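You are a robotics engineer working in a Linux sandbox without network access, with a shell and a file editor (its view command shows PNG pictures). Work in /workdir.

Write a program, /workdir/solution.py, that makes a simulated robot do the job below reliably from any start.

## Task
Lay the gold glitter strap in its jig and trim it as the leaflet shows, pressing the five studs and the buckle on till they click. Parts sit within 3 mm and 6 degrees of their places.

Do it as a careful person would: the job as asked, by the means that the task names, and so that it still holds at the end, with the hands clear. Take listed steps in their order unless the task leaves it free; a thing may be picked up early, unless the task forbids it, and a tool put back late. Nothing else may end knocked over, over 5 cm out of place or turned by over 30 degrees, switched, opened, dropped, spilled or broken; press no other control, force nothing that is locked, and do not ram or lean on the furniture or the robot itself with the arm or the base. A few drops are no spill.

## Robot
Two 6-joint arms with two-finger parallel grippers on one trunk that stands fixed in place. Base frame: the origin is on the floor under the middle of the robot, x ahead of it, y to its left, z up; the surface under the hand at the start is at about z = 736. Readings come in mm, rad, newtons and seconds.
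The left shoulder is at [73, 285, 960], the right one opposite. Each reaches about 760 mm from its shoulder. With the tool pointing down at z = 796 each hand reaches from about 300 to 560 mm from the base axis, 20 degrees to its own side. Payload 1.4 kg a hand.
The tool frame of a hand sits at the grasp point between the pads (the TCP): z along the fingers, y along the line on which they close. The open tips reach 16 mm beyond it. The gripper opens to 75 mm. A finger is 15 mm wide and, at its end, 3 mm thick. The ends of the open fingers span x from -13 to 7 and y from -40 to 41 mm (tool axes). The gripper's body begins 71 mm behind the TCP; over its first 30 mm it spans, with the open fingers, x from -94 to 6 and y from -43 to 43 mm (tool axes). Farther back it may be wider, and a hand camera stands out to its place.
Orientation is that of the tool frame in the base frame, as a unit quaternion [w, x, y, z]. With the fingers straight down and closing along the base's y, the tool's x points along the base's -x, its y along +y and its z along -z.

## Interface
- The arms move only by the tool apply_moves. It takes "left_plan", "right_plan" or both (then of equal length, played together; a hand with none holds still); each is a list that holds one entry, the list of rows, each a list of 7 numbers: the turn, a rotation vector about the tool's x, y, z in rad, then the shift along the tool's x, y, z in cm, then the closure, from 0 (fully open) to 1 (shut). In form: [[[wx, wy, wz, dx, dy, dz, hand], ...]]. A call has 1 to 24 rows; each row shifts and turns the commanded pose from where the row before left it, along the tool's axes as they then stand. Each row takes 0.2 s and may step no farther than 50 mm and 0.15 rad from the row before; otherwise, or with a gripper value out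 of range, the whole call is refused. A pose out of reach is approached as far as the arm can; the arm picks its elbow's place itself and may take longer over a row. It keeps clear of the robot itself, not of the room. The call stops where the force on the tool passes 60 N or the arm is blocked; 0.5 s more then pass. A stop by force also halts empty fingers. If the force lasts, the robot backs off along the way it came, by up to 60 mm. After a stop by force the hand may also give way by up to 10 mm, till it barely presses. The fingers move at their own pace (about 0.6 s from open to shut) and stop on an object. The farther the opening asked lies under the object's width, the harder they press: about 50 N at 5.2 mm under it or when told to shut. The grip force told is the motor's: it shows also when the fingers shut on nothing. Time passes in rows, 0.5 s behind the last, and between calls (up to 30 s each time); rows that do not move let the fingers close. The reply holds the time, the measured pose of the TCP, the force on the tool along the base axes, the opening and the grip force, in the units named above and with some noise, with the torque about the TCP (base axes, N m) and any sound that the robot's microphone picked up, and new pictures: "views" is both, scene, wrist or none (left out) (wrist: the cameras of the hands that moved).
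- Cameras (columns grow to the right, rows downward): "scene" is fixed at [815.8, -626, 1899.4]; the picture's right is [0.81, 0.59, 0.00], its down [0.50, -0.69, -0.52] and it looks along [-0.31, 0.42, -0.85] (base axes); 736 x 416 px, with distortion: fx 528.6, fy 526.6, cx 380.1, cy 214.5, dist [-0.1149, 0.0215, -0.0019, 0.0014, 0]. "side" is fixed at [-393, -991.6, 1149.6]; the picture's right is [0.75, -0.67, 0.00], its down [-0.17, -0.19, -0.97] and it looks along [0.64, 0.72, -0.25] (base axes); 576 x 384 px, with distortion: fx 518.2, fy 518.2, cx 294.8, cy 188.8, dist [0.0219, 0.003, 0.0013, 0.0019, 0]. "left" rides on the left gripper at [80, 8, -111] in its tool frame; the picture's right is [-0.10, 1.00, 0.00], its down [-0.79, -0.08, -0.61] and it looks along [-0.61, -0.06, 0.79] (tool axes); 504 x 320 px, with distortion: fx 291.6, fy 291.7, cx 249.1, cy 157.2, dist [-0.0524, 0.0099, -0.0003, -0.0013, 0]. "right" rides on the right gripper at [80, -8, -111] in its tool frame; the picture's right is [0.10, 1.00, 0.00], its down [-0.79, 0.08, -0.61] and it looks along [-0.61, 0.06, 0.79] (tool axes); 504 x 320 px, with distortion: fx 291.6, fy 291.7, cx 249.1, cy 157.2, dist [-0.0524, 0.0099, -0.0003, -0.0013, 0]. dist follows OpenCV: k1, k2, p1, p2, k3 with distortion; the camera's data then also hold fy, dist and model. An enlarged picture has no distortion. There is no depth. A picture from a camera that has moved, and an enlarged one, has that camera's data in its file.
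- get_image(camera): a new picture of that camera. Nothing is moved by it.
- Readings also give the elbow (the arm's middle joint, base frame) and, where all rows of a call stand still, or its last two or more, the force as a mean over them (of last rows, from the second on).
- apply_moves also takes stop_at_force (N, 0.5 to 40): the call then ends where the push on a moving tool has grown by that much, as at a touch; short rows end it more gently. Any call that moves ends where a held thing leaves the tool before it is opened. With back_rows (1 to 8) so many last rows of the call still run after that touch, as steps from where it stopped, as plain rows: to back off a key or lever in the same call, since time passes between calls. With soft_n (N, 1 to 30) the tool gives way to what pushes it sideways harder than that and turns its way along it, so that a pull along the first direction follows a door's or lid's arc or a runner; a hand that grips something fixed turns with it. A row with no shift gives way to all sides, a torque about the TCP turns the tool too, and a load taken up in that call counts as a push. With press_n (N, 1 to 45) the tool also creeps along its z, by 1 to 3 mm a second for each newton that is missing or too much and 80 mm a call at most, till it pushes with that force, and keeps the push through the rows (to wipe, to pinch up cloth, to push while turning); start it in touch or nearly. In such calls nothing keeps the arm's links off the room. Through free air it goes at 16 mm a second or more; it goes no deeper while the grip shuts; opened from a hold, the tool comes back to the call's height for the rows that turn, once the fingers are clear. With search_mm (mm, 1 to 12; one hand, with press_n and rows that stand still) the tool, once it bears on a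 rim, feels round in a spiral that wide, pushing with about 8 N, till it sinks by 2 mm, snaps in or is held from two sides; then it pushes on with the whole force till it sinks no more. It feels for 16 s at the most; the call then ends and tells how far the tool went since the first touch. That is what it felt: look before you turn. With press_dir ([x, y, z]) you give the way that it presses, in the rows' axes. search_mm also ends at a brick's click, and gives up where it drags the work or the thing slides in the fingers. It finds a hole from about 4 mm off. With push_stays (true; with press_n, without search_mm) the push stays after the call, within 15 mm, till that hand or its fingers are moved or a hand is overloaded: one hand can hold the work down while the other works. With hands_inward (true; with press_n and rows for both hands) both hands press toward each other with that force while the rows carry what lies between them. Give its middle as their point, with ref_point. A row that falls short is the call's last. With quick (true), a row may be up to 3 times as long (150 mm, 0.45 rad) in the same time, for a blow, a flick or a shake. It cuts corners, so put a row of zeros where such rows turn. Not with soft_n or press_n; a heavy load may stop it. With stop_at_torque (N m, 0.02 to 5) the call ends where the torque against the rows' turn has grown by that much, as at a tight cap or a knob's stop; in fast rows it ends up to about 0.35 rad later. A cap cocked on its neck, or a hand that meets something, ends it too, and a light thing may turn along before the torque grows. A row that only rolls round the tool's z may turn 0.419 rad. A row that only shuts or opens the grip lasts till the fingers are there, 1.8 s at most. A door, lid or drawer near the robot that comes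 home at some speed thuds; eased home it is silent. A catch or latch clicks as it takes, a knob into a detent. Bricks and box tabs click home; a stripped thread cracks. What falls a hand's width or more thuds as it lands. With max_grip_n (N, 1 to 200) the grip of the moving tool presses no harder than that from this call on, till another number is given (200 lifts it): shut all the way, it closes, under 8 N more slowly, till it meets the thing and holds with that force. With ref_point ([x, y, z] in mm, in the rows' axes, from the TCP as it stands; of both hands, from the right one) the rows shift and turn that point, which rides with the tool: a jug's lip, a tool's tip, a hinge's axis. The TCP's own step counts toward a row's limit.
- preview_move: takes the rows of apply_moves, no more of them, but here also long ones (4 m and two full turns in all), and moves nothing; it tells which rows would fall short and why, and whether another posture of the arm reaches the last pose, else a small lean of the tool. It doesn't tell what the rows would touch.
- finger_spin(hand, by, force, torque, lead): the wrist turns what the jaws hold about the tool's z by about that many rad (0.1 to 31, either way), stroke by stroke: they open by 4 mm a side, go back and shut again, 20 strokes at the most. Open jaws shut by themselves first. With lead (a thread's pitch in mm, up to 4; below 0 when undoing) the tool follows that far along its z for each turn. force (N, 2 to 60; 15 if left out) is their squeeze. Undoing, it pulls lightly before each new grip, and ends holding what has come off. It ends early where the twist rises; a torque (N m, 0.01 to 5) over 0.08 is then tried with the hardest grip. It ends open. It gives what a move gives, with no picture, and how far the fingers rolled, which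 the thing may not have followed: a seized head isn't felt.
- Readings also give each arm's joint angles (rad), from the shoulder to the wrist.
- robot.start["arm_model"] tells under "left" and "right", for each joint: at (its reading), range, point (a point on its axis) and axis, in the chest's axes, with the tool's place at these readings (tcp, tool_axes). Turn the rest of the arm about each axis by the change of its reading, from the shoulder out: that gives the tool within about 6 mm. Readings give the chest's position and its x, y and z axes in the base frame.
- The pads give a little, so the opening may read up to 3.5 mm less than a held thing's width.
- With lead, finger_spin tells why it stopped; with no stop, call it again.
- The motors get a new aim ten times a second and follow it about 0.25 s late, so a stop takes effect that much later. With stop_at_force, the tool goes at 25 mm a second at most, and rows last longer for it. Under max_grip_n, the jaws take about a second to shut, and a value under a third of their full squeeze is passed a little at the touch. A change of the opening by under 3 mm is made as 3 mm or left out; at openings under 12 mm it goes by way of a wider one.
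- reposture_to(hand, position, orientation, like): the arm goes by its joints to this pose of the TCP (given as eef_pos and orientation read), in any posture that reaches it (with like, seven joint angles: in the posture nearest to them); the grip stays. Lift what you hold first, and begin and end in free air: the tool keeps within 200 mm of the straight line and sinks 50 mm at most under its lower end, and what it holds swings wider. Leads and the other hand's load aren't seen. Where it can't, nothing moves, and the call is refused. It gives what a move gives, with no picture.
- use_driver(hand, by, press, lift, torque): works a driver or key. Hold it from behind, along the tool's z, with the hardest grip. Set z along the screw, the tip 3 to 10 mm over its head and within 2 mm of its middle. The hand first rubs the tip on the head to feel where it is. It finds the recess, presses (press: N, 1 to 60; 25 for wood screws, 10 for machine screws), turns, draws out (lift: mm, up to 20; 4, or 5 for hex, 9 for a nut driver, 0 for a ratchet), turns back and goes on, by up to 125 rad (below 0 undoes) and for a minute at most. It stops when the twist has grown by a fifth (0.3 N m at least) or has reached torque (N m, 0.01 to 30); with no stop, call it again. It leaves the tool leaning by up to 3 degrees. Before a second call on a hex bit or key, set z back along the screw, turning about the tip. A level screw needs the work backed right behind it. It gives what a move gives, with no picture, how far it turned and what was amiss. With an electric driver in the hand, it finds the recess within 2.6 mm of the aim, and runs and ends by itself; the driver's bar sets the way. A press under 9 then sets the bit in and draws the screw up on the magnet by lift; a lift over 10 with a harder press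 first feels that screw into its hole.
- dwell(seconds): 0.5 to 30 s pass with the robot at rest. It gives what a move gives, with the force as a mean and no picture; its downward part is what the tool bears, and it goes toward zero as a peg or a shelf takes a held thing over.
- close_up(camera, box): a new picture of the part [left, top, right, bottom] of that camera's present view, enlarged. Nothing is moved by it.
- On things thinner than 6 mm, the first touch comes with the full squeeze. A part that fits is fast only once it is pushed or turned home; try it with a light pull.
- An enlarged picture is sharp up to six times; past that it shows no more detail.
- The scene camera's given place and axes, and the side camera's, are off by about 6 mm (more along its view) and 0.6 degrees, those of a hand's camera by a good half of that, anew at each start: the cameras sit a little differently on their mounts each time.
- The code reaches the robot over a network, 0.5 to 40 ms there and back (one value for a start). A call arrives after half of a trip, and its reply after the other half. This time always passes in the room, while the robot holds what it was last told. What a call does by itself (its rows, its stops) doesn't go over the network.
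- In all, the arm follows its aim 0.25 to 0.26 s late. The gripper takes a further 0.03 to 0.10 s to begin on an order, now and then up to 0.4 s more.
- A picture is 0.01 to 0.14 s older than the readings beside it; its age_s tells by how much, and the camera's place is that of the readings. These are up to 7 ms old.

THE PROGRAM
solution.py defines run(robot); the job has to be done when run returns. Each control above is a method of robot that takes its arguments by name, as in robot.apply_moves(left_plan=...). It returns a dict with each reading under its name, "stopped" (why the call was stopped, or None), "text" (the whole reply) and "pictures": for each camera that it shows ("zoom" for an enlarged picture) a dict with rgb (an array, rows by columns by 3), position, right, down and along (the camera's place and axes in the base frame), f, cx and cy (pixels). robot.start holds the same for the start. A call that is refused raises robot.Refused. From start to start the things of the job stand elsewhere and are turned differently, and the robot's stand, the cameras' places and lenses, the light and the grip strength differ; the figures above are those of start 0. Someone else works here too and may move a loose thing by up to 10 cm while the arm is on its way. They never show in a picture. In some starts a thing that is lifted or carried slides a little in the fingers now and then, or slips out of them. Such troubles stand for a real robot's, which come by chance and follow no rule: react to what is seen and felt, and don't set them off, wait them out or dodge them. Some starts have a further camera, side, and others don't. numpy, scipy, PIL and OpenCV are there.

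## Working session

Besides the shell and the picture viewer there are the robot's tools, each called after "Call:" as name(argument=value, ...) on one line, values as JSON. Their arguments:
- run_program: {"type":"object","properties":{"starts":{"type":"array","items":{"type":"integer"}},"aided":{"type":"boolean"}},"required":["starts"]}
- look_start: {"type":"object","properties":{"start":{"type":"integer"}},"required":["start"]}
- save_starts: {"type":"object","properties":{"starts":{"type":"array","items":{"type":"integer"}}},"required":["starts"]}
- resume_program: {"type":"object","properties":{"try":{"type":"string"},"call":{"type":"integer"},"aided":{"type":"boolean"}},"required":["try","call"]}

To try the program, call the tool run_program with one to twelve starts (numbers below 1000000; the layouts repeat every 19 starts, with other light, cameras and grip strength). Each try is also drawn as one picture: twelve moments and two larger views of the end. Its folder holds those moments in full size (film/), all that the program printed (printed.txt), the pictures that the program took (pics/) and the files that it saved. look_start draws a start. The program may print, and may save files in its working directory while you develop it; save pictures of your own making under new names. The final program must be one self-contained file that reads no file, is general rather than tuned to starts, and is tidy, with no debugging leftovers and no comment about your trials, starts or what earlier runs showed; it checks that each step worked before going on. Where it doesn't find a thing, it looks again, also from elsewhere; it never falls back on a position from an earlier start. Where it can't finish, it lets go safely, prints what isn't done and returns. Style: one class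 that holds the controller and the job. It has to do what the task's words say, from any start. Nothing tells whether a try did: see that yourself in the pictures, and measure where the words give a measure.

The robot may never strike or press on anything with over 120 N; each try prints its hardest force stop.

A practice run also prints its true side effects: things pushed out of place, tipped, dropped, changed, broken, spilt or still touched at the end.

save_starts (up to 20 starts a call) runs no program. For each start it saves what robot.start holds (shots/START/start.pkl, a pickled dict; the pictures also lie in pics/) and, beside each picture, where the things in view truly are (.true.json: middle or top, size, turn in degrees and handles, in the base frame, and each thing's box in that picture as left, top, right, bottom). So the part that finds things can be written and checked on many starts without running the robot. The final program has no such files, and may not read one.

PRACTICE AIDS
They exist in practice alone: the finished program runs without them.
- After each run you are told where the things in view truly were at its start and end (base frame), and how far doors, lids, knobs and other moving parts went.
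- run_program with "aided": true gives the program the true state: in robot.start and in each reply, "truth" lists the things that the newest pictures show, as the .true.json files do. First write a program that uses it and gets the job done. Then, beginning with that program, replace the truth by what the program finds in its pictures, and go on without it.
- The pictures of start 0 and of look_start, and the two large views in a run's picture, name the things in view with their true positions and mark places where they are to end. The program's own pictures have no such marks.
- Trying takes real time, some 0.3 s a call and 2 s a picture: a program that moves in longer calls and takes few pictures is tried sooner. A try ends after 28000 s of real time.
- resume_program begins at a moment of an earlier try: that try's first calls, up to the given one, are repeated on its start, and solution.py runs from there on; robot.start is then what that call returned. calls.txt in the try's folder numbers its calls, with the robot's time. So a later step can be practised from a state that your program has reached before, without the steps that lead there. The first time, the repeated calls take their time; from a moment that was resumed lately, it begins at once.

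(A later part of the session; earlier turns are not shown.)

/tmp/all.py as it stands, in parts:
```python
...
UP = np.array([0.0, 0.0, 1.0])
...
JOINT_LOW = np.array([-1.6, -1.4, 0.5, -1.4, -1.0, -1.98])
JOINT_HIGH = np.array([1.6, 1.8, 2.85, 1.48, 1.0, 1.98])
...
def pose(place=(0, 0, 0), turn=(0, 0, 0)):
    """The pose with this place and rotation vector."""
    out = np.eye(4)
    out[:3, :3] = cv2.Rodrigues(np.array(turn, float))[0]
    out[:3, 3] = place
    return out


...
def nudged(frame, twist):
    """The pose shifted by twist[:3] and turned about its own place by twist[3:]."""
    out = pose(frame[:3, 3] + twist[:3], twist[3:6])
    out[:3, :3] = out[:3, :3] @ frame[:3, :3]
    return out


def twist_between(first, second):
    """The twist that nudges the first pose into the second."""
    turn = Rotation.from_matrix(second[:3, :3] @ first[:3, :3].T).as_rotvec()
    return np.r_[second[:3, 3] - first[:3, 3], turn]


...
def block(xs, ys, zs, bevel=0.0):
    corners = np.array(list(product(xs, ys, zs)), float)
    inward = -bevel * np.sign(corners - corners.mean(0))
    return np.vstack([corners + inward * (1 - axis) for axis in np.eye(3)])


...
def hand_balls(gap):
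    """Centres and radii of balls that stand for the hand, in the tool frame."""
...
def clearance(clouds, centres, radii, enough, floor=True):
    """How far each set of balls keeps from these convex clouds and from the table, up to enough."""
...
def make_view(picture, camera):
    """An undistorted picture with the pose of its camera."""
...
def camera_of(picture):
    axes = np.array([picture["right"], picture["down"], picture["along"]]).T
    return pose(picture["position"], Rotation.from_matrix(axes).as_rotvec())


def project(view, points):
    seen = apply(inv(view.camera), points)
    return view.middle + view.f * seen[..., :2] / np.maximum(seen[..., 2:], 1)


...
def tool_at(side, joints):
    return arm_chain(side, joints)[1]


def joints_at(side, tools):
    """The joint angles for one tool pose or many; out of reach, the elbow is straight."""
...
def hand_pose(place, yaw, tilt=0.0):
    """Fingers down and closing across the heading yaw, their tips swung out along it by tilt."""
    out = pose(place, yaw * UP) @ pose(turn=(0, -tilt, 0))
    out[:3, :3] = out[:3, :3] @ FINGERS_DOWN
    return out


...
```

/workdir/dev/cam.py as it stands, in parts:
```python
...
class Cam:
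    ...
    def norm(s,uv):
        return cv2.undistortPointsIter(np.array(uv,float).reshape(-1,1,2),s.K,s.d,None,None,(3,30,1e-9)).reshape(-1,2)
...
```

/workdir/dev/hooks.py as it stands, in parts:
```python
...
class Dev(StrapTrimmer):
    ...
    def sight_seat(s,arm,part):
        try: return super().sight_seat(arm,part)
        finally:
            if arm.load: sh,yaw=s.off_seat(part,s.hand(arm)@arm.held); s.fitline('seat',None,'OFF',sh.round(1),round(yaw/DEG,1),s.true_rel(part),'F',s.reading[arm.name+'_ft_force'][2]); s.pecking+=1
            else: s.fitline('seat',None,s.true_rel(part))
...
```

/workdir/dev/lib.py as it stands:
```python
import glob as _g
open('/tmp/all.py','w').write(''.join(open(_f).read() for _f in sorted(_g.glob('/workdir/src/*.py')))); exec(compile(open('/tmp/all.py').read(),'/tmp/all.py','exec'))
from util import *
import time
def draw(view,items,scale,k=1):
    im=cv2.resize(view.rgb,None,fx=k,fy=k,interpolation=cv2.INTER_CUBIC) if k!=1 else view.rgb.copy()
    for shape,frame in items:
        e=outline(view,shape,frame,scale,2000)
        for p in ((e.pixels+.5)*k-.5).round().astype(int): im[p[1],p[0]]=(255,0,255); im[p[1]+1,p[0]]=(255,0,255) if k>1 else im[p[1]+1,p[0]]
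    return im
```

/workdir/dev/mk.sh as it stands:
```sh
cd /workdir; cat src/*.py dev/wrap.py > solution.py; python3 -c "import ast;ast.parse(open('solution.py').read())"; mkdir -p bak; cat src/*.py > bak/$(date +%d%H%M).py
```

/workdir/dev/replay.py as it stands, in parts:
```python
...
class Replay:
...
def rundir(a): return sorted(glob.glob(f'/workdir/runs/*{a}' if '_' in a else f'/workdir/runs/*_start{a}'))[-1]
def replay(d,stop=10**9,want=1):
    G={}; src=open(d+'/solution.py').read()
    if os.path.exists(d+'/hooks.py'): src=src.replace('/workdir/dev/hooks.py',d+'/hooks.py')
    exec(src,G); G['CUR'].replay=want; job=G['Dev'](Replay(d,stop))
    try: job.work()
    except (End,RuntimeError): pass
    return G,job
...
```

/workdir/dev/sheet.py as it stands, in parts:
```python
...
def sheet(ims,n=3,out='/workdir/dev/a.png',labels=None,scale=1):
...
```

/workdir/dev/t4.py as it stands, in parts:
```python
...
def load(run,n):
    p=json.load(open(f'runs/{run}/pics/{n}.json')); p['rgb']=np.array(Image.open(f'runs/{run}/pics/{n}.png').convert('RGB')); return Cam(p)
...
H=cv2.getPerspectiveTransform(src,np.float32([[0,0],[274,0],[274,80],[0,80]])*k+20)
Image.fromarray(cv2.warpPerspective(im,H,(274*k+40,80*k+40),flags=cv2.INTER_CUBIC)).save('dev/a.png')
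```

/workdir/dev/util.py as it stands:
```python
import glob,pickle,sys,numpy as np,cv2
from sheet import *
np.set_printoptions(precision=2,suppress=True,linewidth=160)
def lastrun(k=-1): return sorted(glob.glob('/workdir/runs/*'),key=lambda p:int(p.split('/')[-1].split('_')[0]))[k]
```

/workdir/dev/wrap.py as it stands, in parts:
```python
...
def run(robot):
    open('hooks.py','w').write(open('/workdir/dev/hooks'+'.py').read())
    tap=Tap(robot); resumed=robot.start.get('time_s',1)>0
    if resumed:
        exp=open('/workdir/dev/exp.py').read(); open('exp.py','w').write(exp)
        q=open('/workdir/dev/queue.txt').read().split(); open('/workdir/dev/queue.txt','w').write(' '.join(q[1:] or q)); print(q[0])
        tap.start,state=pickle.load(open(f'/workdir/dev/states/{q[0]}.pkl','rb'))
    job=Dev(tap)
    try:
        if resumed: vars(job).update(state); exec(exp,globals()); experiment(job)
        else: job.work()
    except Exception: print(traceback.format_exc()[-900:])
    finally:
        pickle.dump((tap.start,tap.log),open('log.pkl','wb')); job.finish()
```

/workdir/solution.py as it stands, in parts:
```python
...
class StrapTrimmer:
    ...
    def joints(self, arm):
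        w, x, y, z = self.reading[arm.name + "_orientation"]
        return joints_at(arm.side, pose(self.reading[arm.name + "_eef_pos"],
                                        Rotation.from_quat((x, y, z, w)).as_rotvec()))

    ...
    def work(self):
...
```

```bash
cd /workdir && python3 - <<'E'
import pickle,glob,re,collections
for d in sorted(glob.glob('runs/023*/log.pkl')):
    s,L=pickle.load(open(d,'rb')); seen=collections.defaultdict(list)
    for i,(n,k,o) in enumerate(L):
        if n!='apply_moves': continue
        for l in o['text'].split('\n'):
            key=re.sub(r'-?[\d.]+','#',l)
            seen[key].append((i+1,l))
    print(d)
    for k,v in seen.items():
        if len(v)<100: print('  ',[x[0] for x in v][:12],v[0][1][:400])
print(L[100][2]['text'] if L[100][0]=='apply_moves' else L[101][2]['text'])
E
cat > dev/sync.py <<'E'
# lead (aim - joints) after each call, by replay
from replay import *
d=rundir(sys.argv[1]); G={}; exec(open(d+'/solution.py').read().replace('/workdir/dev/hooks.py',d+'/hooks.py'),G); G['CUR'].replay=[-1]
job=G['Dev'](Replay(d,int(sys.argv[3]))); old=job.send
def send(arm,path):
    try: old(arm,path)
    finally:
        if len(job.robot.log)>=int(sys.argv[2]): print(len(job.robot.log),arm.name[0],((arm.aim-job.joints(arm))*1000).round(),job.joints(arm).round(2),job.reading[arm.name+'_eef_pos'],job.reading[arm.name+'_ft_force'])
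job.send=send
try: job.work()
except (End,RuntimeError): pass
E
python3 dev/sync.py 023_start8 122 150
```

```text
runs/023_start11/log.pkl
   [1, 2, 54, 57, 58, 63, 64, 65, 68, 69, 70, 73] left joints allow a turn about the tool's z of: [2.269, -2.094]
   [14, 23, 54, 108, 140, 156, 177, 185, 195, 213, 233, 260] left_mean force: [-0.67, -2.27, -0.38]
   [14, 23, 54, 108, 140, 156, 177, 185, 195, 213, 233, 260] right_mean force: [0.64, -1.1, 0.83]
   [256, 299, 345, 349, 442, 518] heard: snap
   [348] heard: pop
   [415, 416, 417, 418, 419, 420, 421, 422, 425, 426, 427, 428] stops so far: 1
   [415] stopped in row 2 (right hand): the arm was blocked (hand on something outside); the commanded pose is now the measured one
   [518, 519, 520, 521, 522, 523, 524, 526, 527, 528, 529, 530] stops so far: 2, the hardest at 63 N
   [518] stopped in row 1 (right hand): the force on the tool passed its limit at 63 N (the readings are from after the stop); the commanded pose is now the measured one
   [520] right hand out of reach, approached as far as the arm can: row 1 (row 1: the arm can't take that pose from this posture; short by 0.0 mm and 0.052 rad)
runs/023_start13/log.pkl
   [12, 49, 60, 101, 128, 137, 150, 168, 181, 182, 196, 214] left_mean force: [1.64, 1.93, 0.73]
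   [12, 49, 60, 101, 128, 137, 150, 168, 181, 182, 196, 214] right_mean force: [-0.5, 1.65, -0.5]
   [258, 382, 428, 480, 524, 579] heard: snap
   [328] stopped in row 2 (right hand): the force on the tool passed its limit at 62 N (the readings are from after the stop); the commanded pose is now the measured one
   [358] stopped in row 2 (right hand): the arm was blocked (hand on something outside); the commanded pose is now the measured one
runs/023_start4/log.pkl
   [13, 52, 105, 134, 160, 179, 204, 225, 244, 275, 296, 305] left_mean force: [1.22, 1.27, 0.44]
   [13, 52, 105, 134, 160, 179, 204, 225, 244, 275, 296, 305] right_mean force: [1.53, -2.1, 0.64]
   [271, 374, 421, 492, 588, 663] heard: snap
runs/023_start8/log.pkl
   [11, 47, 58, 85, 102, 129, 140, 150, 172, 194, 214, 253] left_mean force: [0.64, 0.55, 0.13]
   [11, 47, 58, 85, 102, 129, 140, 150, 172, 194, 214, 253] right_mean force: [1.5, -1.86, 0.64]
   [143, 183] right hand out of reach, approached as far as the arm can: row 2 (row 2: the arm would meet the robot's body; short by 6.0 mm and 0.0 rad)
time_s: 205.4
left_eef_pos: [395.8, 157.5, 782.1]
left_orientation: [-0.002, -0.564, 0.825, -0.034]
left_ft_force: [0.1, -0.5, 1.3]
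left_wrist_torque: [0.02, 0.01, 0.03]
left_finger_gap: 19.1
left_grasp_force: 0.0
left_joint angles: [0.26, 0.565, 0.0, 1.946, 0.579, 1.524, 1.459]
left_elbow: [215.9, 258.2, 1183.0]
right_eef_pos: [211.0, -548.1, 980.7]
right_orientation: [0.035, 0.464, 0.885, 0.017]
right_ft_force: [1.1, -2.0, 0.9]
right_wrist_torque: [0.02, 0.04, 0.04]
right_finger_gap: 75.0
right_grasp_force: 0.1
right_joint angles: [-1.051, 0.199, 0.0, 1.597, 1.306, 1.504, -0.084]
right_elbow: [96.1, -363.1, 1219.0]
left joints allow a turn about the tool's z of: [3.665, -0.524]
chest position: [0.0, 0.1, 959.8]
chest axes: [[1.0, 0.0, 0.0], [0.0, 1.0, 0.0], [0.0, 0.0, 1.0]]
123 l [-4. 27. -3. -5. 11.  7.] [-0.78  0.86  1.34  0.91 -0.    1.33] [352.0, -47.3, 797.9] [-3.1, 3.3, 5.0]
128 l [ 3.  6. -5.  5. -2. -1.] [-0.78  0.85  1.34  0.9  -0.    1.33] [351.4, -48.3, 799.1] [2.6, -3.6, 1.3]
129 l [ 2.  5. -4.  3. -3. -1.] [-0.78  0.85  1.34  0.91 -0.    1.33] [351.5, -47.8, 799.0] [0.0, 0.2, -0.3]
130 l [ -1.  -5. -39.  30.  -1.   1.] [-0.77  0.8   1.3   1.02 -0.    1.33] [348.3, -42.8, 831.7] [-0.3, 0.3, -1.0]
131 l [ -6.  18. -26.  16.   2.   3.] [-0.78  0.83  1.19  1.07 -0.01  1.  ] [352.6, -43.2, 843.9] [-2.9, 2.2, 0.8]
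137 l [  7. -20.   6.   8.  -2.  -5.] [ 1.01  0.21  1.59  1.31  0.   -0.03] [214.2, 549.0, 979.4] [1.7, 1.9, -0.4]
140 r [-2.  2.  1. -8. -6. -1.] [ 0.68  0.17  2.42  0.66 -0.02  0.67] [222.5, -208.7, 808.2] [1.8, 0.9, -0.4]
143 r [  -3.   80.   30. -102.   -6.    2.] [ 0.68  0.19  2.43  0.63 -0.02  0.67] [224.0, -206.9, 802.8] [0.6, 0.0, 1.2]
144 r [ -0.  85.  20. -98.  -3.  -2.] [ 0.68  0.23  2.46  0.55 -0.03  0.67] [221.6, -210.5, 787.6] [-1.2, 0.7, 1.3]
145 r [  2.  86.  17. -99.  -5.  -4.] [ 0.68  0.25  2.47  0.53 -0.02  0.67] [220.7, -210.6, 783.2] [-0.1, 0.9, 0.9]
147 r [ -0.  92.   9. -93.  -3.  -3.] [ 0.68  0.31  2.49  0.45 -0.03  0.67] [221.3, -210.4, 767.3] [-0.2, 1.0, 1.1]
149 r [ -1.  91.   7. -95.  -5.  -5.] [ 0.68  0.33  2.48  0.44 -0.02  0.67] [221.1, -210.2, 763.3] [-0.2, -0.3, 1.2]
150 r [  2.  91.   9. -98.  -5.  -4.] [ 0.68  0.33  2.48  0.44 -0.02  0.67] [221.1, -210.7, 763.6] [-1.4, -0.2, 1.8]
150 r [  2. -77. -42. 121.  -5.  -4.] [ 0.68  0.33  2.48  0.44 -0.02  0.67] [221.1, -210.7, 763.6] [-1.4, -0.2, 1.8]
```

```bash
cd /workdir && python3 dev/sync.py 023_start11 404 424; python3 dev/sync.py 023_start11 507 524
```

```text
404 r [-0.  1. 15. -9.  6.  1.] [ 0.72  0.81  1.37  0.9  -0.01 -1.72] [382.9, 39.6, 809.5] [0.3, 0.1, 0.9]
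405 r [-2.  7.  7. -9.  8.  4.] [ 0.72  0.81  1.37  0.91 -0.02 -1.72] [379.9, 37.8, 809.1] [1.5, 1.5, 0.0]
406 r [ -2.   6.   6. -11.   7.   5.] [ 0.72  0.82  1.37  0.92 -0.01 -1.72] [380.1, 38.0, 808.6] [-0.7, -0.4, 1.5]
407 r [-2. 12.  9. -6.  7.  6.] [ 0.72  0.82  1.37  0.89 -0.01 -1.72] [382.2, 40.1, 804.7] [-0.4, 0.3, 1.0]
408 r [  1.  50.  32.   4. -39.   2.] [ 0.72  0.83  1.37  0.9  -0.02 -1.72] [382.1, 38.6, 803.0] [3.7, 3.0, 10.0]
409 r [ -2.  92.  51.  13. -72.   5.] [ 0.73  0.83  1.38  0.89 -0.02 -1.72] [380.5, 38.5, 801.1] [1.6, 2.3, 16.9]
410 r [  -2.  133.   68.   20. -105.    8.] [ 0.73  0.83  1.38  0.89 -0.02 -1.73] [378.7, 36.4, 798.1] [0.1, 0.3, 22.6]
411 r [  -2.  156.  104.   10. -139.    8.] [ 0.73  0.85  1.37  0.91 -0.02 -1.73] [376.3, 34.0, 791.8] [-1.8, -0.1, 30.2]
412 r [  -2.  199.  124.   22. -173.    9.] [ 0.73  0.85  1.38  0.9  -0.02 -1.73] [376.0, 33.8, 790.3] [2.9, 2.9, 37.7]
413 r [  -4.  238.  149.   24. -205.   11.] [ 0.73  0.86  1.38  0.91 -0.03 -1.73] [374.6, 33.2, 788.6] [-1.2, 0.1, 42.7]
414 r [  -5.  280.  171.   32. -241.   10.] [ 0.73  0.86  1.38  0.91 -0.02 -1.73] [373.5, 33.2, 787.4] [1.5, 1.8, 50.0]
415 r [0. 0. 0. 0. 0. 0.] [ 0.72  0.82  1.38  0.88  0.02 -1.73] [378.2, 42.6, 803.1] [-4.2, -2.8, 3.8]
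Trouble with the first red stud: stopped in row 2 (right hand): the arm was blocked (hand on something outside); the commanded pose is now the measured one
416 r [-3.  3. -2.  3. 10.  1.] [ 0.73  0.82  1.39  0.88  0.01 -1.73] [378.6, 42.7, 803.4] [-3.6, -4.3, 3.2]
417 r [-5. -2. 11. -2. 17.  3.] [ 0.73  0.83  1.37  0.88 -0.   -1.73] [380.5, 44.0, 803.9] [-1.7, -1.3, 3.7]
418 r [ -7. -57.  -5. -14.  36.   2.] [ 0.73  0.82  1.31  1.04 -0.02 -1.73] [370.7, 32.3, 819.8] [0.1, 0.2, -0.6]
420 r [ -8. -36.   4. -29.  30.  13.] [ 0.92  0.91  1.14  1.11 -0.05  1.23] [375.8, 30.7, 825.2] [-2.9, -5.2, -0.2]
421 r [-11. -68.  22. -45.  35.  10.] [ 0.91  0.9   1.12  1.1  -0.02  1.25] [379.7, 37.9, 828.9] [3.9, 5.3, -0.6]
422 r [-13. -65.  20. -39.  36.   8.] [ 0.91  0.9   1.1   1.12 -0.02  1.25] [381.0, 40.5, 836.2] [1.7, 2.6, -0.4]
424 r [ -194.  -120.   200.  -104.     8. -2958.] [ 0.91  0.9   1.1   1.12 -0.02  1.25] [381.0, 40.5, 836.2] [1.7, 2.6, -0.4]
Trouble with the first red stud: stopped in row 2 (right hand): the arm was blocked (hand on something outside); the commanded pose is now the measured one
507 r [ -6. -19.   7. -32.  46.  -6.] [ 0.68  0.56  1.82  0.72 -0.01  1.65] [388.6, -93.6, 807.7] [-3.2, -2.6, 0.6]
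508 r [ -8. -19.   1. -34.  45.  -3.] [ 0.68  0.56  1.82  0.73 -0.01  1.64] [386.3, -93.7, 807.2] [-2.0, -1.6, 1.1]
509 r [ -7. -20.   4. -34.  44.  -2.] [ 0.68  0.57  1.8   0.74 -0.01  1.64] [388.9, -92.0, 808.6] [0.2, -0.5, 1.7]
510 r [ -6. -16.   9. -38.  46.  -0.] [ 0.68  0.58  1.81  0.72 -0.01  1.64] [390.6, -91.5, 804.3] [-1.0, 0.1, 4.2]
511 r [-8. 39. 25. -4. 59. -0.] [ 0.69  0.59  1.81  0.72 -0.03  1.64] [388.7, -92.5, 802.6] [-2.4, 0.3, 12.4]
512 r [-9. 73. 43. -1. 91.  3.] [ 0.69  0.59  1.81  0.72 -0.03  1.64] [387.9, -92.3, 801.4] [-2.6, -1.1, 19.4]
513 r [-10. 103.  60.  -0. 123.   2.] [ 0.69  0.59  1.82  0.72 -0.03  1.64] [385.6, -93.5, 798.3] [-0.8, 2.5, 25.8]
514 r [-10. 126.  78.   4. 153.   2.] [ 0.69  0.6   1.82  0.72 -0.03  1.64] [383.7, -94.3, 793.2] [0.6, 3.6, 33.0]
515 r [-12. 160.  98.   2. 184.   4.] [ 0.69  0.61  1.82  0.72 -0.02  1.64] [382.1, -94.5, 792.2] [-1.7, 1.7, 39.0]
516 r [-13. 191. 120.   4. 216.   4.] [ 0.69  0.61  1.82  0.71 -0.02  1.64] [381.7, -93.7, 790.8] [-1.9, 3.1, 46.1]
517 r [-14. 226. 137.   7. 246.   2.] [ 0.7   0.61  1.82  0.71 -0.02  1.64] [380.6, -93.6, 789.7] [-1.4, 5.0, 54.1]
518 r [0. 0. 0. 0. 0. 0.] [ 0.7   0.58  1.82  0.71 -0.06  1.64] [389.4, -92.2, 802.8] [-2.6, 0.1, 4.0]
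Trouble with the second red stud: stopped in row 1 (right hand): the force on the tool passed its limit at 63 N (the readings are from after the stop); the commanded pose is now the measured one
519 r [ 1.  1. -0.  2. -4. -1.] [ 0.7   0.58  1.82  0.7  -0.06  1.64] [389.7, -91.7, 803.0] [-1.5, -0.9, 5.9]
520 r [-1.  1.  4.  1.  6. -1.] [ 0.7   0.58  1.82  0.71 -0.07  1.64] [391.2, -91.5, 804.3] [-0.3, -0.9, 0.0]
521 r [ -9.  -8. -91.  80.  -2.   7.] [ 0.71  0.51  1.84  0.78 -0.06  1.63] [376.1, -98.9, 824.4] [-0.3, -0.1, -2.1]
523 r [ -9.   0. -79.  73.   0.   3.] [ 0.46  0.5   1.86  0.74 -0.02 -1.62] [376.3, -96.0, 818.8] [0.1, 0.4, -0.7]
524 r [ -8.   7. -83.  67.   0.   9.] [ 0.45  0.5   1.77  0.83 -0.02 -1.62] [386.3, -95.4, 837.4] [-1.8, -0.9, -0.6]
```

```bash
cd /workdir && python3 - <<'E'
p='dev/wrap.py'; s=open(p).read()
s=s.replace("        else: job.work()","        elif __import__('os').path.exists('/workdir/dev/fresh'): exec(open('/workdir/dev/exp.py').read(),globals()); experiment(job)\n        else: job.work()")
s=s.replace("print(traceback.format_exc()[-900:])","print(traceback.format_exc()[-400:])")
open(p,'w').write(s)
E
cat > dev/exp.py <<'E'
def experiment(s):
    for arm in s.arms: s.send(arm,[joints_at(arm.side, hand_pose((200, arm.side * 540, 980), arm.side))])
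    arm=s.arms[1]; n=arm.name
    q=joints_at(-1,hand_pose((380,-100,860),0.8)); s.send(arm,[q])
    def lead(tag):
        a=arm.aim.copy(); L=[]
        for d in (1,-1): s.send(arm,[a+d*.06,a]); L.append(arm.aim-s.joints(arm))
        print(tag,(1000*np.mean(L,0)).round(),(500*(L[0]-L[1])).round())
    lead('sync'); lead('sync')
    for like in (0,1):
        arm.aim=arm.aim+np.array([0.01,.05,-.04,.03,.02,0]); lead('off')
        kw=dict(hand=n,position=s.reading[n+'_eef_pos'],orientation=s.reading[n+'_orientation']); j=s.joints(arm); t=s.reading['time_s']
        if like: kw['like']=s.reading[n+'_joint angles']
        try:
            s.reading=s.robot.reposture_to(**kw); print([l for l in s.reading['text'].split('\n') if not l.startswith(('left','right_','chest'))],t,((s.joints(arm)-j)*1000).round()); arm.aim=j
        except Exception as e: print('refused',e)
        lead('after')
    s.send(arm,[joints_at(-1,hand_pose((330,-250,800),0.2))])
    R=[]; rng=np.random.default_rng(0)
    while len(R)<500:
        T=hand_pose((rng.uniform(130,300),rng.uniform(-520,100),rng.uniform(745,900)),rng.uniform(-2.5,2.5),rng.uniform(-.35,.5))
        j=joints_at(-1,T)
        if (j<JOINT_LOW).any() or (j>JOINT_HIGH).any(): continue
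        st=twist_between(np.eye(4),inv(tool_at(-1,arm.aim))@T)
        o=s.robot.preview_move(right_plan=[[np.r_[st[3:],st[:3]/10,0].round(6).tolist()]])
        R.append((T,o['text']))
    pickle.dump(R,open('prev.pkl','wb'))
E
touch dev/fresh; sh dev/mk.sh
```

```text
(no output)
```

Call:
run_program(starts=[8], aided=true)

```text
start 8: the program ran to its end; ended at 58 s after 520 calls; force stops 0; side effects: none; picture: runs/024_start8/film.png
truly, at the start (base frame, mm): glitter strap middle [390.0, 173.0, 768.0], turned -60.0 degrees; large petal ring middle [229.0, -218.0, 752.0], turned -103.0 degrees; small petal ring middle [233.0, -139.0, 752.0], turned 78.0 degrees; yellow bead stud middle [250.0, -51.0, 754.0], turned -96.0 degrees; teal jewel stud middle [257.0, -354.0, 754.0], turned 145.0 degrees; teal jewel stud middle [410.0, -139.0, 754.0], turned -151.0 degrees; red jewel stud middle [284.0, -223.0, 754.0], turned -122.0 degrees; red jewel stud middle [427.0, -97.0, 754.0], turned 15.0 degrees; trim buckle middle [341.0, -239.0, 752.0], turned -79.0 degrees; strap leaflet middle [614.0, -28.0, 887.0], turned -99.0 degrees
truly, at the end (base frame, mm): glitter strap middle [390.0, 173.0, 768.0], turned -60.0 degrees; large petal ring middle [229.0, -218.0, 752.0], turned -103.0 degrees; small petal ring middle [233.0, -139.0, 752.0], turned 78.0 degrees; yellow bead stud middle [250.0, -51.0, 754.0], turned -96.0 degrees; teal jewel stud middle [257.0, -354.0, 754.0], turned 145.0 degrees; teal jewel stud middle [410.0, -139.0, 754.0], turned -151.0 degrees; red jewel stud middle [284.0, -223.0, 754.0], turned -122.0 degrees; red jewel stud middle [427.0, -97.0, 754.0], turned 15.0 degrees; trim buckle middle [341.0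, -239.0, 752.0], turned -79.0 degrees; strap leaflet middle [614.0, -28.0, 887.0], turned -99.0 degrees
sync [-3. -1. -3.  4. -2. -1.] [ -2. -12.   2. -10.  -4.  -6.]
sync [-3.  3. -7.  4.  0. -1.] [ -3. -14.  -0.  -4.  -3.  -6.]
off [  7.  53. -47.  33.  19.  -1.] [ -2. -13.  -1.  -5.  -5.  -6.]
['time_s: 34.8'] 34.0 [-1. -2.  1. -1. -2. -2.]
after [-1. -1. -2. -3. -0.  1.] [ -4. -14.  -3.  -3.  -3.  -5.]
off [  9.  50. -42.  36.  20.   0.] [-4. -8. -6. -1. -4. -3.]
['time_s: 44.1'] 43.3 [-2.  1. -1.  2.  0.  1.]
after [ 0. -2.  1. -2. -0.  2.] [ -2. -15.  -3.  -5.  -6.  -5.]
 | real 46 cpu 1
```

```bash
cd /workdir && rm dev/fresh; cat > dev/t22.py <<'E'
from lib import *
import collections
R=pickle.load(open('runs/024_start8/prev.pkl','rb'))
C=collections.Counter(re.sub(r'-?[\d.]+','#',t)[:150] for T,t in R)
for k,v in C.most_common(6): print(v,k)
bad=np.array(["body" in t or 'itself' in t for T,t in R]); TT=np.array([T for T,t in R])
B,r=hand_balls(75); cen=B@TT[:,:3,:3].transpose(0,2,1)+TT[:,None,:3,3]
room=clearance([block((-100,135),(-600,600),(850,930))],cen,r,100)
Q=joints_at(-1,TT)
for lo in range(-40,101,10): m=(room>=lo)&(room<lo+10); print(lo,m.sum(),bad[m].sum(),end=' | ')
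print()
i=np.argsort(-room*bad+1000*~bad)[:14]
for k in i: print(round(room[k]),TT[k,:3,3].round(),'cam',cen[k,-4].round(),'wrist',cen[k,-2].round(),Q[k])
print('ok')
for k in np.argsort(room+1000*bad)[:6]: print(round(room[k]),TT[k,:3,3].round(),'cam',cen[k,-4].round(),'wrist',cen[k,-2].round(),Q[k])
E
python3 dev/t22.py
```

```text
302 every row is in reach
182 right hand would fall short: row # (row #: the arm would meet the robot's body; short by # mm and # rad; no clear posture reaches the last pose from h
16 right hand would fall short: row # (row #: the arm would meet the robot's body; short by # mm and # rad; another posture of the arm reaches the last p
-40 39 32 | -30 43 26 | -20 37 23 | -10 47 20 | 0 39 12 | 10 32 6 | 20 26 3 | 30 36 1 | 40 25 0 | 50 30 0 | 60 19 0 | 70 13 0 | 80 11 0 | 90 5 0 | 100 2 0 | 
32 [249.  65. 765.] cam [261.  21. 904.] wrist [226. 154. 914.] [ 1.22  1.17  0.98  1.25 -0.17  0.58]
24 [ 178. -421.  857.] cam [ 123. -434.  993.] wrist [ 256. -403. 1013.] [-0.49  0.02  2.39  0.9  -0.14  0.7 ]
23 [ 225. -389.  810.] cam [ 198. -489.  915.] wrist [ 229. -374.  985.] [-0.41 -0.08  2.62  0.63  0.16  1.72]
21 [ 268. -159.  776.] cam [ 319. -211.  904.] wrist [ 225. -116.  941.] [ 0.84  0.29  2.45  0.41 -0.1   1.51]
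20 [ 235. -346.  821.] cam [ 241. -395.  959.] wrist [ 223. -258.  973.] [ 0.25 -0.1   2.7   0.57 -0.27  1.46]
15 [269.   9. 805.] cam [310. -28. 941.] wrist [209.  65. 960.] [ 1.18  0.68  1.69  0.85 -0.22  1.21]
15 [ 218. -233.  789.] cam [ 195. -124.  886.] wrist [ 219. -235.  965.] [ 0.38 -0.05  2.7   0.53 -0.24 -1.74]
13 [ 220. -299.  770.] cam [ 228. -411.  866.] wrist [ 220. -298.  946.] [ 0.02 -0.01  2.78  0.38  0.25  1.63]
12 [217.  56. 755.] cam [223.  10. 895.] wrist [205. 146. 905.] [ 1.26  1.12  1.11  1.18 -0.13  0.43]
12 [182. -47. 851.] cam [152. -73. 992.] wrist [256.  18. 997.] [ 1.02  0.61  1.67  1.19  0.1  -0.29]
9 [ 186. -411.  850.] cam [ 127. -363.  975.] wrist [ 229. -447. 1016.] [-0.71 -0.01  2.4   0.82 -0.    0.03]
9 [ 282. -398.  784.] cam [ 180. -315.  851.] wrist [ 251. -373.  955.] [-0.37  0.03  2.74 -0.08 -0.14 -0.28]
9 [ 217. -212.  783.] cam [ 222. -299.  901.] wrist [ 215. -171.  954.] [0.7  0.1  2.62 0.41 0.01 0.93]
8 [ 212. -242.  813.] cam [ 187. -132.  908.] wrist [ 212. -242.  988.] [ 0.36 -0.19  2.69  0.68 -0.25 -1.72]
ok
-71 [221. -14. 805.] cam [100.   6. 886.] wrist [200. -11. 980.] [ 1.12  0.37  2.11  0.55 -0.36 -1.26]
-57 [ 187. -456.  839.] cam [  64. -417.  909.] wrist [ 153. -445. 1011.] [-1.   -0.34  2.7   0.41  0.28  0.63]
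-56 [ 197. -436.  763.] cam [  97. -447.  870.] wrist [ 218. -434.  937.] [-0.7   0.17  2.64  0.23  0.1   0.81]
-56 [244. -79. 829.] cam [115. -57. 897.] wrist [ 206.  -72. 1000.] [ 1.    0.13  2.33  0.48 -0.43 -1.11]
-53 [172.  13. 772.] cam [118.  19. 909.] wrist [254.   5. 927.] [ 1.01  0.67  1.89  0.7   0.21 -1.09]
-52 [ 222. -476.  799.] cam [  97. -516.  866.] wrist [ 184. -488.  970.] [-0.98  0.08  2.54  0.38  0.46  1.26]
```

```bash
cd /workdir && cat >> dev/t22.py <<'E'
print('----')
from scipy.optimize import differential_evolution as de
def boxd(c,lo,hi): return np.maximum(np.array(lo)-c,c-np.array(hi)).max(-1)
K=slice(-40,None)
def model(v):
    a,b,z0,z1,a2,w2,z2,a3,w3=v; c=cen[:,K]
    return (np.minimum(np.minimum(boxd(c,(-100,-b,z0),(a,b,z1)),boxd(c,(-100,-300-w2,z0),(a2,-300+w2,z2))),boxd(c,(-100,-w3,0),(a3,w3,1500)))-r[K]).min(1)
o=de(lambda v:np.log1p(np.exp(np.clip(model(v)*np.where(bad,1,-1)/6,-20,4))).sum(),[(50,220),(300,600),(750,950),(900,1050),(50,220),(20,120),(950,1150),(0,200),(20,200)],seed=0,maxiter=40,popsize=10,polish=False)
m=model(o.x); print(o.x.round(),((m<0)!=bad).sum(),np.sort(m[bad])[-12:].round(),np.sort(m[~bad])[:12].round())
E
python3 dev/t22.py | sed -n '/----/,$p'
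```

```text
----
[148. 419. 820. 900.  92.  33. 991.  60.  74.] 77 [10. 11. 12. 13. 15. 16. 17. 19. 28. 34. 34. 42.] [-50. -48. -46. -43. -42. -40. -36. -31. -30. -30. -29. -27.]
```

```bash
cd /workdir && cat > dev/t23.py <<'E'
from lib import *
R=pickle.load(open('runs/024_start8/prev.pkl','rb'))
bad=np.array(["body" in t for T,t in R]); TT=np.array([T for T,t in R]); Q=joints_at(-1,TT)
short=np.array([float(re.findall(r'short by ([\d.]+)',t)[0]) if b else 0 for (T,t),b in zip(R,bad)])
print([t for T,t in R if 'body' in t][0]); print(np.percentile(short[bad],[10,50,90]))
import matplotlib; matplotlib.use('Agg'); import matplotlib.pyplot as P
f,A=P.subplots(2,3,figsize=(13,8)); c=np.where(bad,'r','g')
for a,p in zip(A.T,[(0,0,0),(85,0,-120),(-44,0,-100)]):
    X=TT[:,:3,:3]@np.array(p,float)+TT[:,:3,3]; a[0].scatter(X[:,1],X[:,0],c=c,s=12); a[1].scatter(X[:,0],X[:,2],c=c,s=12); a[0].set_title(str(p))
P.tight_layout(); P.savefig('dev/a.png',dpi=80)
E
python3 dev/t23.py
```

```text
right hand would fall short: row 1 (row 1: the arm would meet the robot's body; short by 89.0 mm and 0.175 rad; no clear posture reaches the last pose from here)
[ 13.   51.5 102.3]Traceback (most recent call last):
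  File "/workdir/dev/t23.py", line 6, in <module>
    import matplotlib; matplotlib.use('Agg'); import matplotlib.pyplot as P
    ^^^^^^^^^^^^^^^^^
ModuleNotFoundError: No module named 'matplotlib'
```

```bash
cd /workdir && cat > dev/t23.py <<'E'
from lib import *
from scipy.optimize import differential_evolution as de
R=pickle.load(open('runs/024_start8/prev.pkl','rb'))
S=hand_pose((330,-250,800),0.2); ON=[];OK=[]
for T,t in R:
    if 'body' in t:
        d,a=map(float,re.findall(r'short by ([\d.]+) mm and ([\d.]+)',t)[0]); w=twist_between(S,T); f=1-d/norm(w[:3])
        if abs(1-a/norm(w[3:])-f)<.03: ON.append(nudged(S,f*w))
    else: OK.append(T)
print(len(ON),len(OK)); TT=np.array(ON+OK); n=len(ON)
def boxd(c,lo,hi): q=np.maximum(np.array(lo)-c,c-np.array(hi)); return norm(np.maximum(q,0),axis=-1)+np.minimum(q.max(-1),0)
def model(v,full=0):
    a,b,z0,z1,a3,w3,rc,w,rb,rw,rf=v
    B=np.array([(80,-8,-115,rc),(-44,0,-170,rw),(-44,0,-235,rw)]+[(x,y*w,z,rb) for x in(-75,-12) for y in (-1,0,1) for z in (-88,-120)]+[(x,y,z,rf) for x,z in((0,10),(-10,-40),(-60,-45)) for y in (-42,42)])
    c=B[:,:3]@TT[:,:3,:3].transpose(0,2,1)+TT[:,None,:3,3]
    d=np.minimum(boxd(c,(-100,-b,z0),(a,b,z1)),boxd(c,(-100,-w3,0),(a3,w3,1500)))-B[:,3]
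    return (d.min(1),d.argmin(1)) if full else d.min(1)
def loss(v): m=model(v); return np.log1p((m[:n]/8)**2).sum()+np.log1p((np.minimum(m[n:],0)/8)**2).sum()
o=de(loss,[(50,220),(300,600),(750,950),(880,1050),(0,200),(20,200),(-50,60),(20,80),(10,40),(20,60),(0,30)],seed=0,maxiter=150,popsize=8,polish=False)
m,k=model(o.x,1); print(o.x.round(),np.percentile(m[:n],[0,5,25,50,75,95,100]).round(),np.sort(m[n:])[:12].round(),np.bincount(k[:n]))
E
python3 dev/t23.py
```

```text
184 302
[220. 510. 913. 880.  21.  68.  18.  80.  21.  36.  24.] [-8. -5. -2.  1.  4. 12. 28.] [-8. -7. -6. -6. -6. -6. -5. -5. -5. -5. -4. -4.] [13  4  0 12  1  2  0  6  9  5 14 12  9 14 18  0  0 14 17 14 20]
```

```bash
cd /workdir && sed -i 's/(a,b,z1))/(a,b,z0+z1))/; s/\[(50,220),(300,600),(750,950),(880,1050)/[(50,260),(300,600),(750,950),(0,150)/; s/(20,80),(10,40)/(20,100),(10,40)/' dev/t23.py && python3 dev/t23.py
```

```text
184 302
[172. 433. 768. 115.  43. 141.  -4.  39.  20.  23.   0.] [-9. -7. -3.  0.  4. 22. 61.] [-8. -8. -7. -5. -5. -4. -4. -3. -3. -3. -2. -2.] [20  0  0  1  0  0  0 10  5 25  1  2  0 33  2 41 39  0  2  0  3]
```

```bash
cd /workdir && cat > dev/t24.py <<'E'
from lib import *
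S=pickle.load(open('shots/0/start.pkl','rb')); ims=[]
for n in ('scene','side'):
    p=S['pictures'][n]; K=np.array([[p['f'],0,p['cx']],[0,p['f'],p['cy']],[0,0,1]]); im=cv2.undistort(p['rgb'],K,np.array(p['dist'])); v=make_view({**p,'rgb':im},camera_of(p))
    for box,col in ((((-100,135),(-600,600),(850,930)),(255,0,0)),(((-60,180),(-440,440),(853,893)),(0,255,0))):
        c=np.array(list(product(*box)),float); px=project(v,c).astype(int)
        for i in range(8):
            for b in (1,2,4): cv2.line(im,tuple(map(int,px[i])),tuple(map(int,px[i^b])),col,1)
    ims.append(im)
sheet(ims,2)
E
python3 dev/t24.py
```

```text
(no output)
```

View /workdir/dev/a.png

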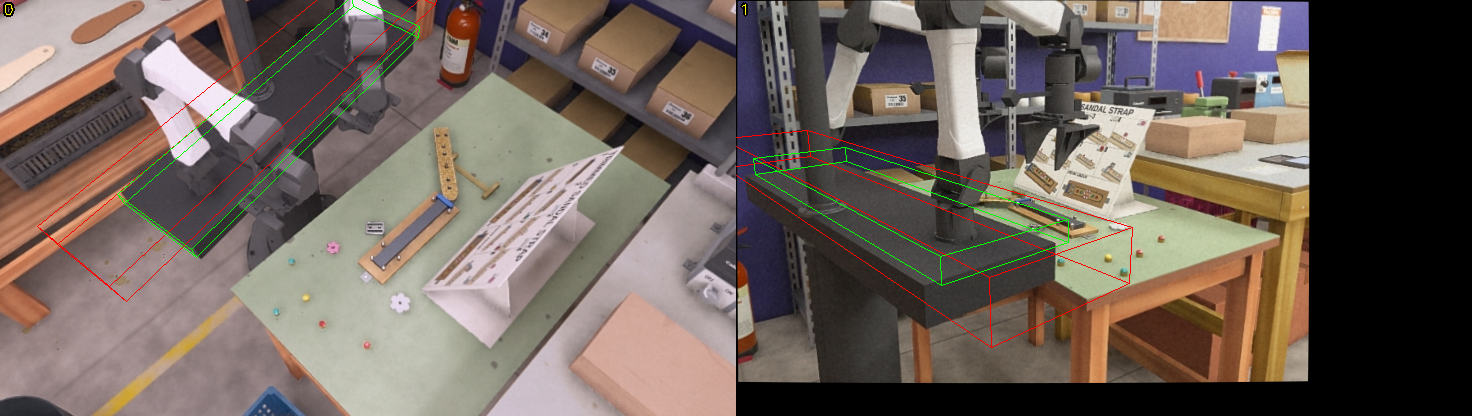

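```bash
cd /workdir && cat > dev/t25.py <<'E'
exec(open('dev/t23.py').read().split('def boxd')[0])
B,r=hand_balls(75); cen=B@TT[:,:3,:3].transpose(0,2,1)+TT[:,None,:3,3]
for a,z1 in ((160,880),(170,885),(175,890),(180,890)):
    m=clearance([block((-100,a),(-455,455),(790,z1))],cen,r,100); print(a,z1,np.percentile(m[:n],[0,5,25,50,75,90,95,100]).round(),np.percentile(m[n:],[0,5,10,25]).round())
Q=joints_at(-1,TT)
for k in np.argsort(-m[:n])[:8]: print(round(m[k]),TT[k,:3,3].round(),Q[k])
E
python3 dev/t25.py
```

```text
184 302
160 880 [-41. -32. -10.  -3.   1.   5.  15.  33.] [-44. -19.  -8.   4.]
170 885 [-47. -39. -17. -12.  -8.  -5.   9.  23.] [-45. -27. -16.  -3.]
175 890 [-52. -44. -22. -16. -13. -10.   4.  18.] [-50. -32. -19.  -8.]
180 890 [-52. -48. -24. -20. -17. -14.  -0.  18.] [-50. -32. -23. -10.]
18 [ 243. -337.  841.] [-0.17 -0.17  2.54  0.6  -0.07 -0.17]
18 [ 246. -261.  847.] [ 0.22 -0.23  2.56  0.59 -0.1  -0.31]
13 [ 225. -314.  847.] [-0.14 -0.13  2.5   0.74 -0.02 -0.29]
10 [ 246. -303.  834.] [ 0.02 -0.16  2.57  0.56 -0.09 -0.21]
9 [ 211. -330.  817.] [-0.24  0.07  2.5   0.68  0.02 -0.1 ]
9 [ 252. -282.  840.] [ 0.11 -0.22  2.59  0.53 -0.06 -0.14]
9 [ 246. -304.  832.] [-0.   -0.16  2.58  0.54 -0.02 -0.  ]
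7 [ 228. -364.  837.] [-0.36 -0.11  2.52  0.64 -0.06 -0.21]
```

```bash
cd /workdir && cat > dev/leads.py <<'E'
from lib import *
def track(d):
    s,L=pickle.load(open(d+'/log.pkl','rb')); out=[]; cmd={}; 
    for n in ('left','right'):
        m=s['arm_model'][n]; cmd[n]=pose(m["tcp"]+960*UP,Rotation.from_matrix(np.transpose(m["tool_axes"])).as_rotvec())
    def tool(o,a): w,x,y,z=o[a+'_orientation']; return pose(o[a+'_eef_pos'],Rotation.from_quat((x,y,z,w)).as_rotvec())
    last=s
    for i,(n,k,o) in enumerate(L):
        if n=='reposture_to': cmd[k['hand']]=tool(last,k['hand']); last=o
        if n!='apply_moves': continue
        if o['stopped'] or 'short by' in o['text']: break
        a=[x for x in k if x.endswith('_plan')][0][:-5]; sd=1 if a=='left' else -1; c0=cmd[a]
        for r in k[a+'_plan'][0]: cmd[a]=cmd[a]@pose(np.array(r[3:6])*10,r[:3])
        out.append(Record(i=i+1,a=a,rows=len(k[a+'_plan'][0]),c0=c0,c1=cmd[a],t0=tool(last,a),t1=tool(o,a),a0=joints_at(sd,c0),a1=joints_at(sd,cmd[a]),q0=joints_at(sd,tool(last,a)),q1=joints_at(sd,tool(o,a)),gap=o[a+'_finger_gap'],F=o[a+'_grasp_force'])); last=o
    return out
if __name__=='__main__':
  for d in sorted(glob.glob('runs/023*')):
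    print(d); c=0
    for e in track(d):
        if e.rows==10 and 40<(e.c1-e.c0)[2,3]<50 and e.F<5 and c<6:
            c+=1; print(e.i,e.a[0],e.q0[1:4],((e.a1-e.a0)[1:5]*1e3).round(),((e.a1-e.q1)[1:5]*1e3).round(),(e.t1-e.t0)[:3,3]@pose(turn=e.q0[0]*UP)[:3,:3])
E
python3 dev/leads.py
```

```text
runs/023_start11
141 l [0.88 1.34 0.92] [-70. -63. 133.  -0.] [-18.  -9.   9.   1.] [-4.02  0.37 34.6 ]
178 l [1.11 0.88 1.17] [ -39. -105.  144.    0.] [-25.   1.   4.  -0.] [-4.91  0.34 33.8 ]
214 r [0.85 1.34 0.91] [-60. -79. 139.   0.] [-21.  -6.   9.   3.] [-3.16 -0.49 34.1 ]
261 r [0.66 1.66 0.79] [-74. -74. 148.   0.] [-20.  -8.   5.  -2.] [-4.64  0.72 33.8 ]
304 r [0.89 1.3  0.93] [-63. -73. 135.   0.] [-19. -14.  11.   6.] [-6.71  1.15 31.4 ]
350 r [0.66 1.73 0.72] [-85. -61. 146.   0.] [-20. -10.   9.  -3.] [-4.72  0.41 33.9 ]
runs/023_start13
129 l [0.94 1.21 0.96] [-60. -74. 134.  -0.] [-14. -15.   7.   0.] [-4.4 -0.2 34.3]
169 r [0.76 1.53 0.74] [-72. -69. 140.   0.] [-14.  -9.   5.   1.] [-3.32  0.5  38.3 ]
183 r [0.49 2.08 0.62] [-110.  -56.  166.   -0.] [ -5. -11.   4.   0.] [-2.98  0.39 41.9 ]
215 r [0.76 1.54 0.9 ] [-71. -69. 141.  -0.] [-14.  -3.  -4.   2.] [-3.62  0.1  38.9 ]
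263 l [0.94 1.16 1.  ] [-52. -87. 139.   0.] [ -9. -16.   3.   3.] [-5.63  0.69 35.3 ]
307 r [0.91 1.3  1.01] [-65. -69. 133.  -0.] [-13.  -8.   1.   1.] [-3.32 -0.38 37.  ]
runs/023_start4
135 l [0.91 1.25 0.95] [-58. -80. 138.   0.] [-12. -16.  13.  -0.] [-3.62 -0.63 34.7 ]
180 r [1.02 1.05 1.06] [-49. -90. 139.  -0.] [-36.  20.  -7.  -0.] [-1.41 -1.13 32.8 ]
226 r [0.97 1.12 1.02] [-51. -87. 139.  -0.] [-23.  -2.   8.  -0.] [-5.28 -0.18 32.2 ]
276 r [1.   1.03 1.08] [ -41. -105.  145.   -0.] [-18.  -8.  11.   3.] [-3.87 -1.81 33.  ]
306 r [0.98 1.25 0.87] [-75. -49. 124.  -0.] [-20.  -6.  11.  -1.] [-2.43 -1.55 34.3 ]
353 l [0.95 1.21 0.93] [-59. -76. 135.   0.] [ -4. -25.  16.  -5.] [-5.02  0.33 35.4 ]
runs/023_start8
130 l [0.85 1.34 0.91] [-63. -74. 138.  -0.] [ -5. -39.  30.  -1.] [-5.79  1.31 32.7 ]
```

```bash
cd /workdir && grep -B8 -A3 TROUBLE runs/023_start4/trace.txt | cut -c1-150; grep -m1 -B6 -A6 TROUBLE runs/023_start13/trace.txt | cut -c1-150; grep -B3 -A2 SLID runs/023_start11/trace.txt | cut -c1-150;  grep -h "settle 8" runs/023_start{11,4}/trace.txt | head -20
```

```text
497 INSPECT first red stud
500 seat q 0.49 [-0.2 -0.8 1.7 0.1 -0.1 0.3] sd 0.90 true [0.7 0.3 1.6] 0
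501 see q 0.66 [ 0.2 -0.1 0.6 0.1 -0.1 0. ] sd 0.50
501 -> True [ 0.2 -0.1 0.6] 0.00
501 PLAN second red stud right 1.67 tilt -20 at [317. 227. -0.] halt None t 708.70
507 see q 0.68 [ 0.3 0.2 1.3 -0. -0.4 0. ] sd 0.50
510 see q 0.70 [-0.1 -0.2 0.1 0. -0.1 0. ] sd 0.40
513 see q 0.71 [ 0.8 -0.2 -0.3 0. -0.1 -0. ] sd 0.30
521 TROUBLE the hand can't get to its place
524 PLAN second red stud right 1.27 tilt -20 at [319. 223. -1.] halt None t 744.20
528 see q 0.70 [ 0. 0.2 2.2 -0. -0.4 0. ] sd 0.50
534 see q 0.69 [ 0.8 -0.1 -0.8 0. -0.1 -0. ] sd 0.40
171 seat q 0.71 [-0.7 -1.6 1.4 0. -0.1 0.2] sd 0.60 true [1. 0. 0.6] 0
172 see q 0.54 [ 0.3 -0.5 0. -0. 0. -0.2] sd 0.30
172 -> True [ 0.3 -0.5 0. ] -0.20
172 PLAN small pink ring right 0.00 tilt 0 at [244. -73. -0.] halt None t 292.60
176 see q 0.60 [-0.2 -0.3 0.8 -0.1 -0.1 -0.2] sd 0.40
180 see q 0.04 [ 5.3 9.3 5.2 0. -0. -15. ] sd 1.50
180 TROUBLE the small pink ring isn't under the fingers
183 PLAN small pink ring right 0.00 tilt 0 at [244. -75. 0.] halt None t 308.70
186 see q 0.61 [ 0. -0.5 0.5 -0.1 -0.2 0. ] sd 0.40
186 PLAN small pink ring right 0.00 tilt 0 at [261. -1. -0.] halt None t 311.70
189 see q 0.59 [ 0.2 -0.3 0.8 -0. -0.1 -0. ] sd 0.40
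192 see q 0.58 [-0. -0.2 0.3 -0. -0.1 0. ] sd 0.30
194 see q 0.62 [-0.1 -0.3 -0.1 -0. -0. 0. ] sd 0.20
127 settle 1 [ 0.6 -0. 0.2 0. 0.4 -0. ]
130 seat q 0.62 [ 0.4 -1.9 -0. -0.4 -0.1 -0.1] sd 0.30 OFF [ 3.3 -0.1 3.3] -0.10 F 5.00
133 seat q 0.59 [ 0.4 -1.8 -0.1 -0.5 -0.1 -0.1] sd 0.30 OFF [-1.1 0.2 1.4] 0.10 F 4.10
136 load q 0.70 [-0. -0. 0.1 -0. -0.1 -0. ] sd 0.30 alt 0.13 SLID [ 0. -0.2 -0.2 0.1 0.6 0.2]
138 seat q 0.59 [ 0.6 -1.9 -0.2 -0.4 -0.1 -0.1] sd 0.30 OFF [-0.9 0.1 1.4] 0.40 F 3.10
141 INSPECT strap
203 settle 8 [-0.9 0.3 -0.2 -0.2 0. -0.5]
610 settle 8 [ 0.2 -2.1 -2.2 -0.8 0.4 -0.1]
```

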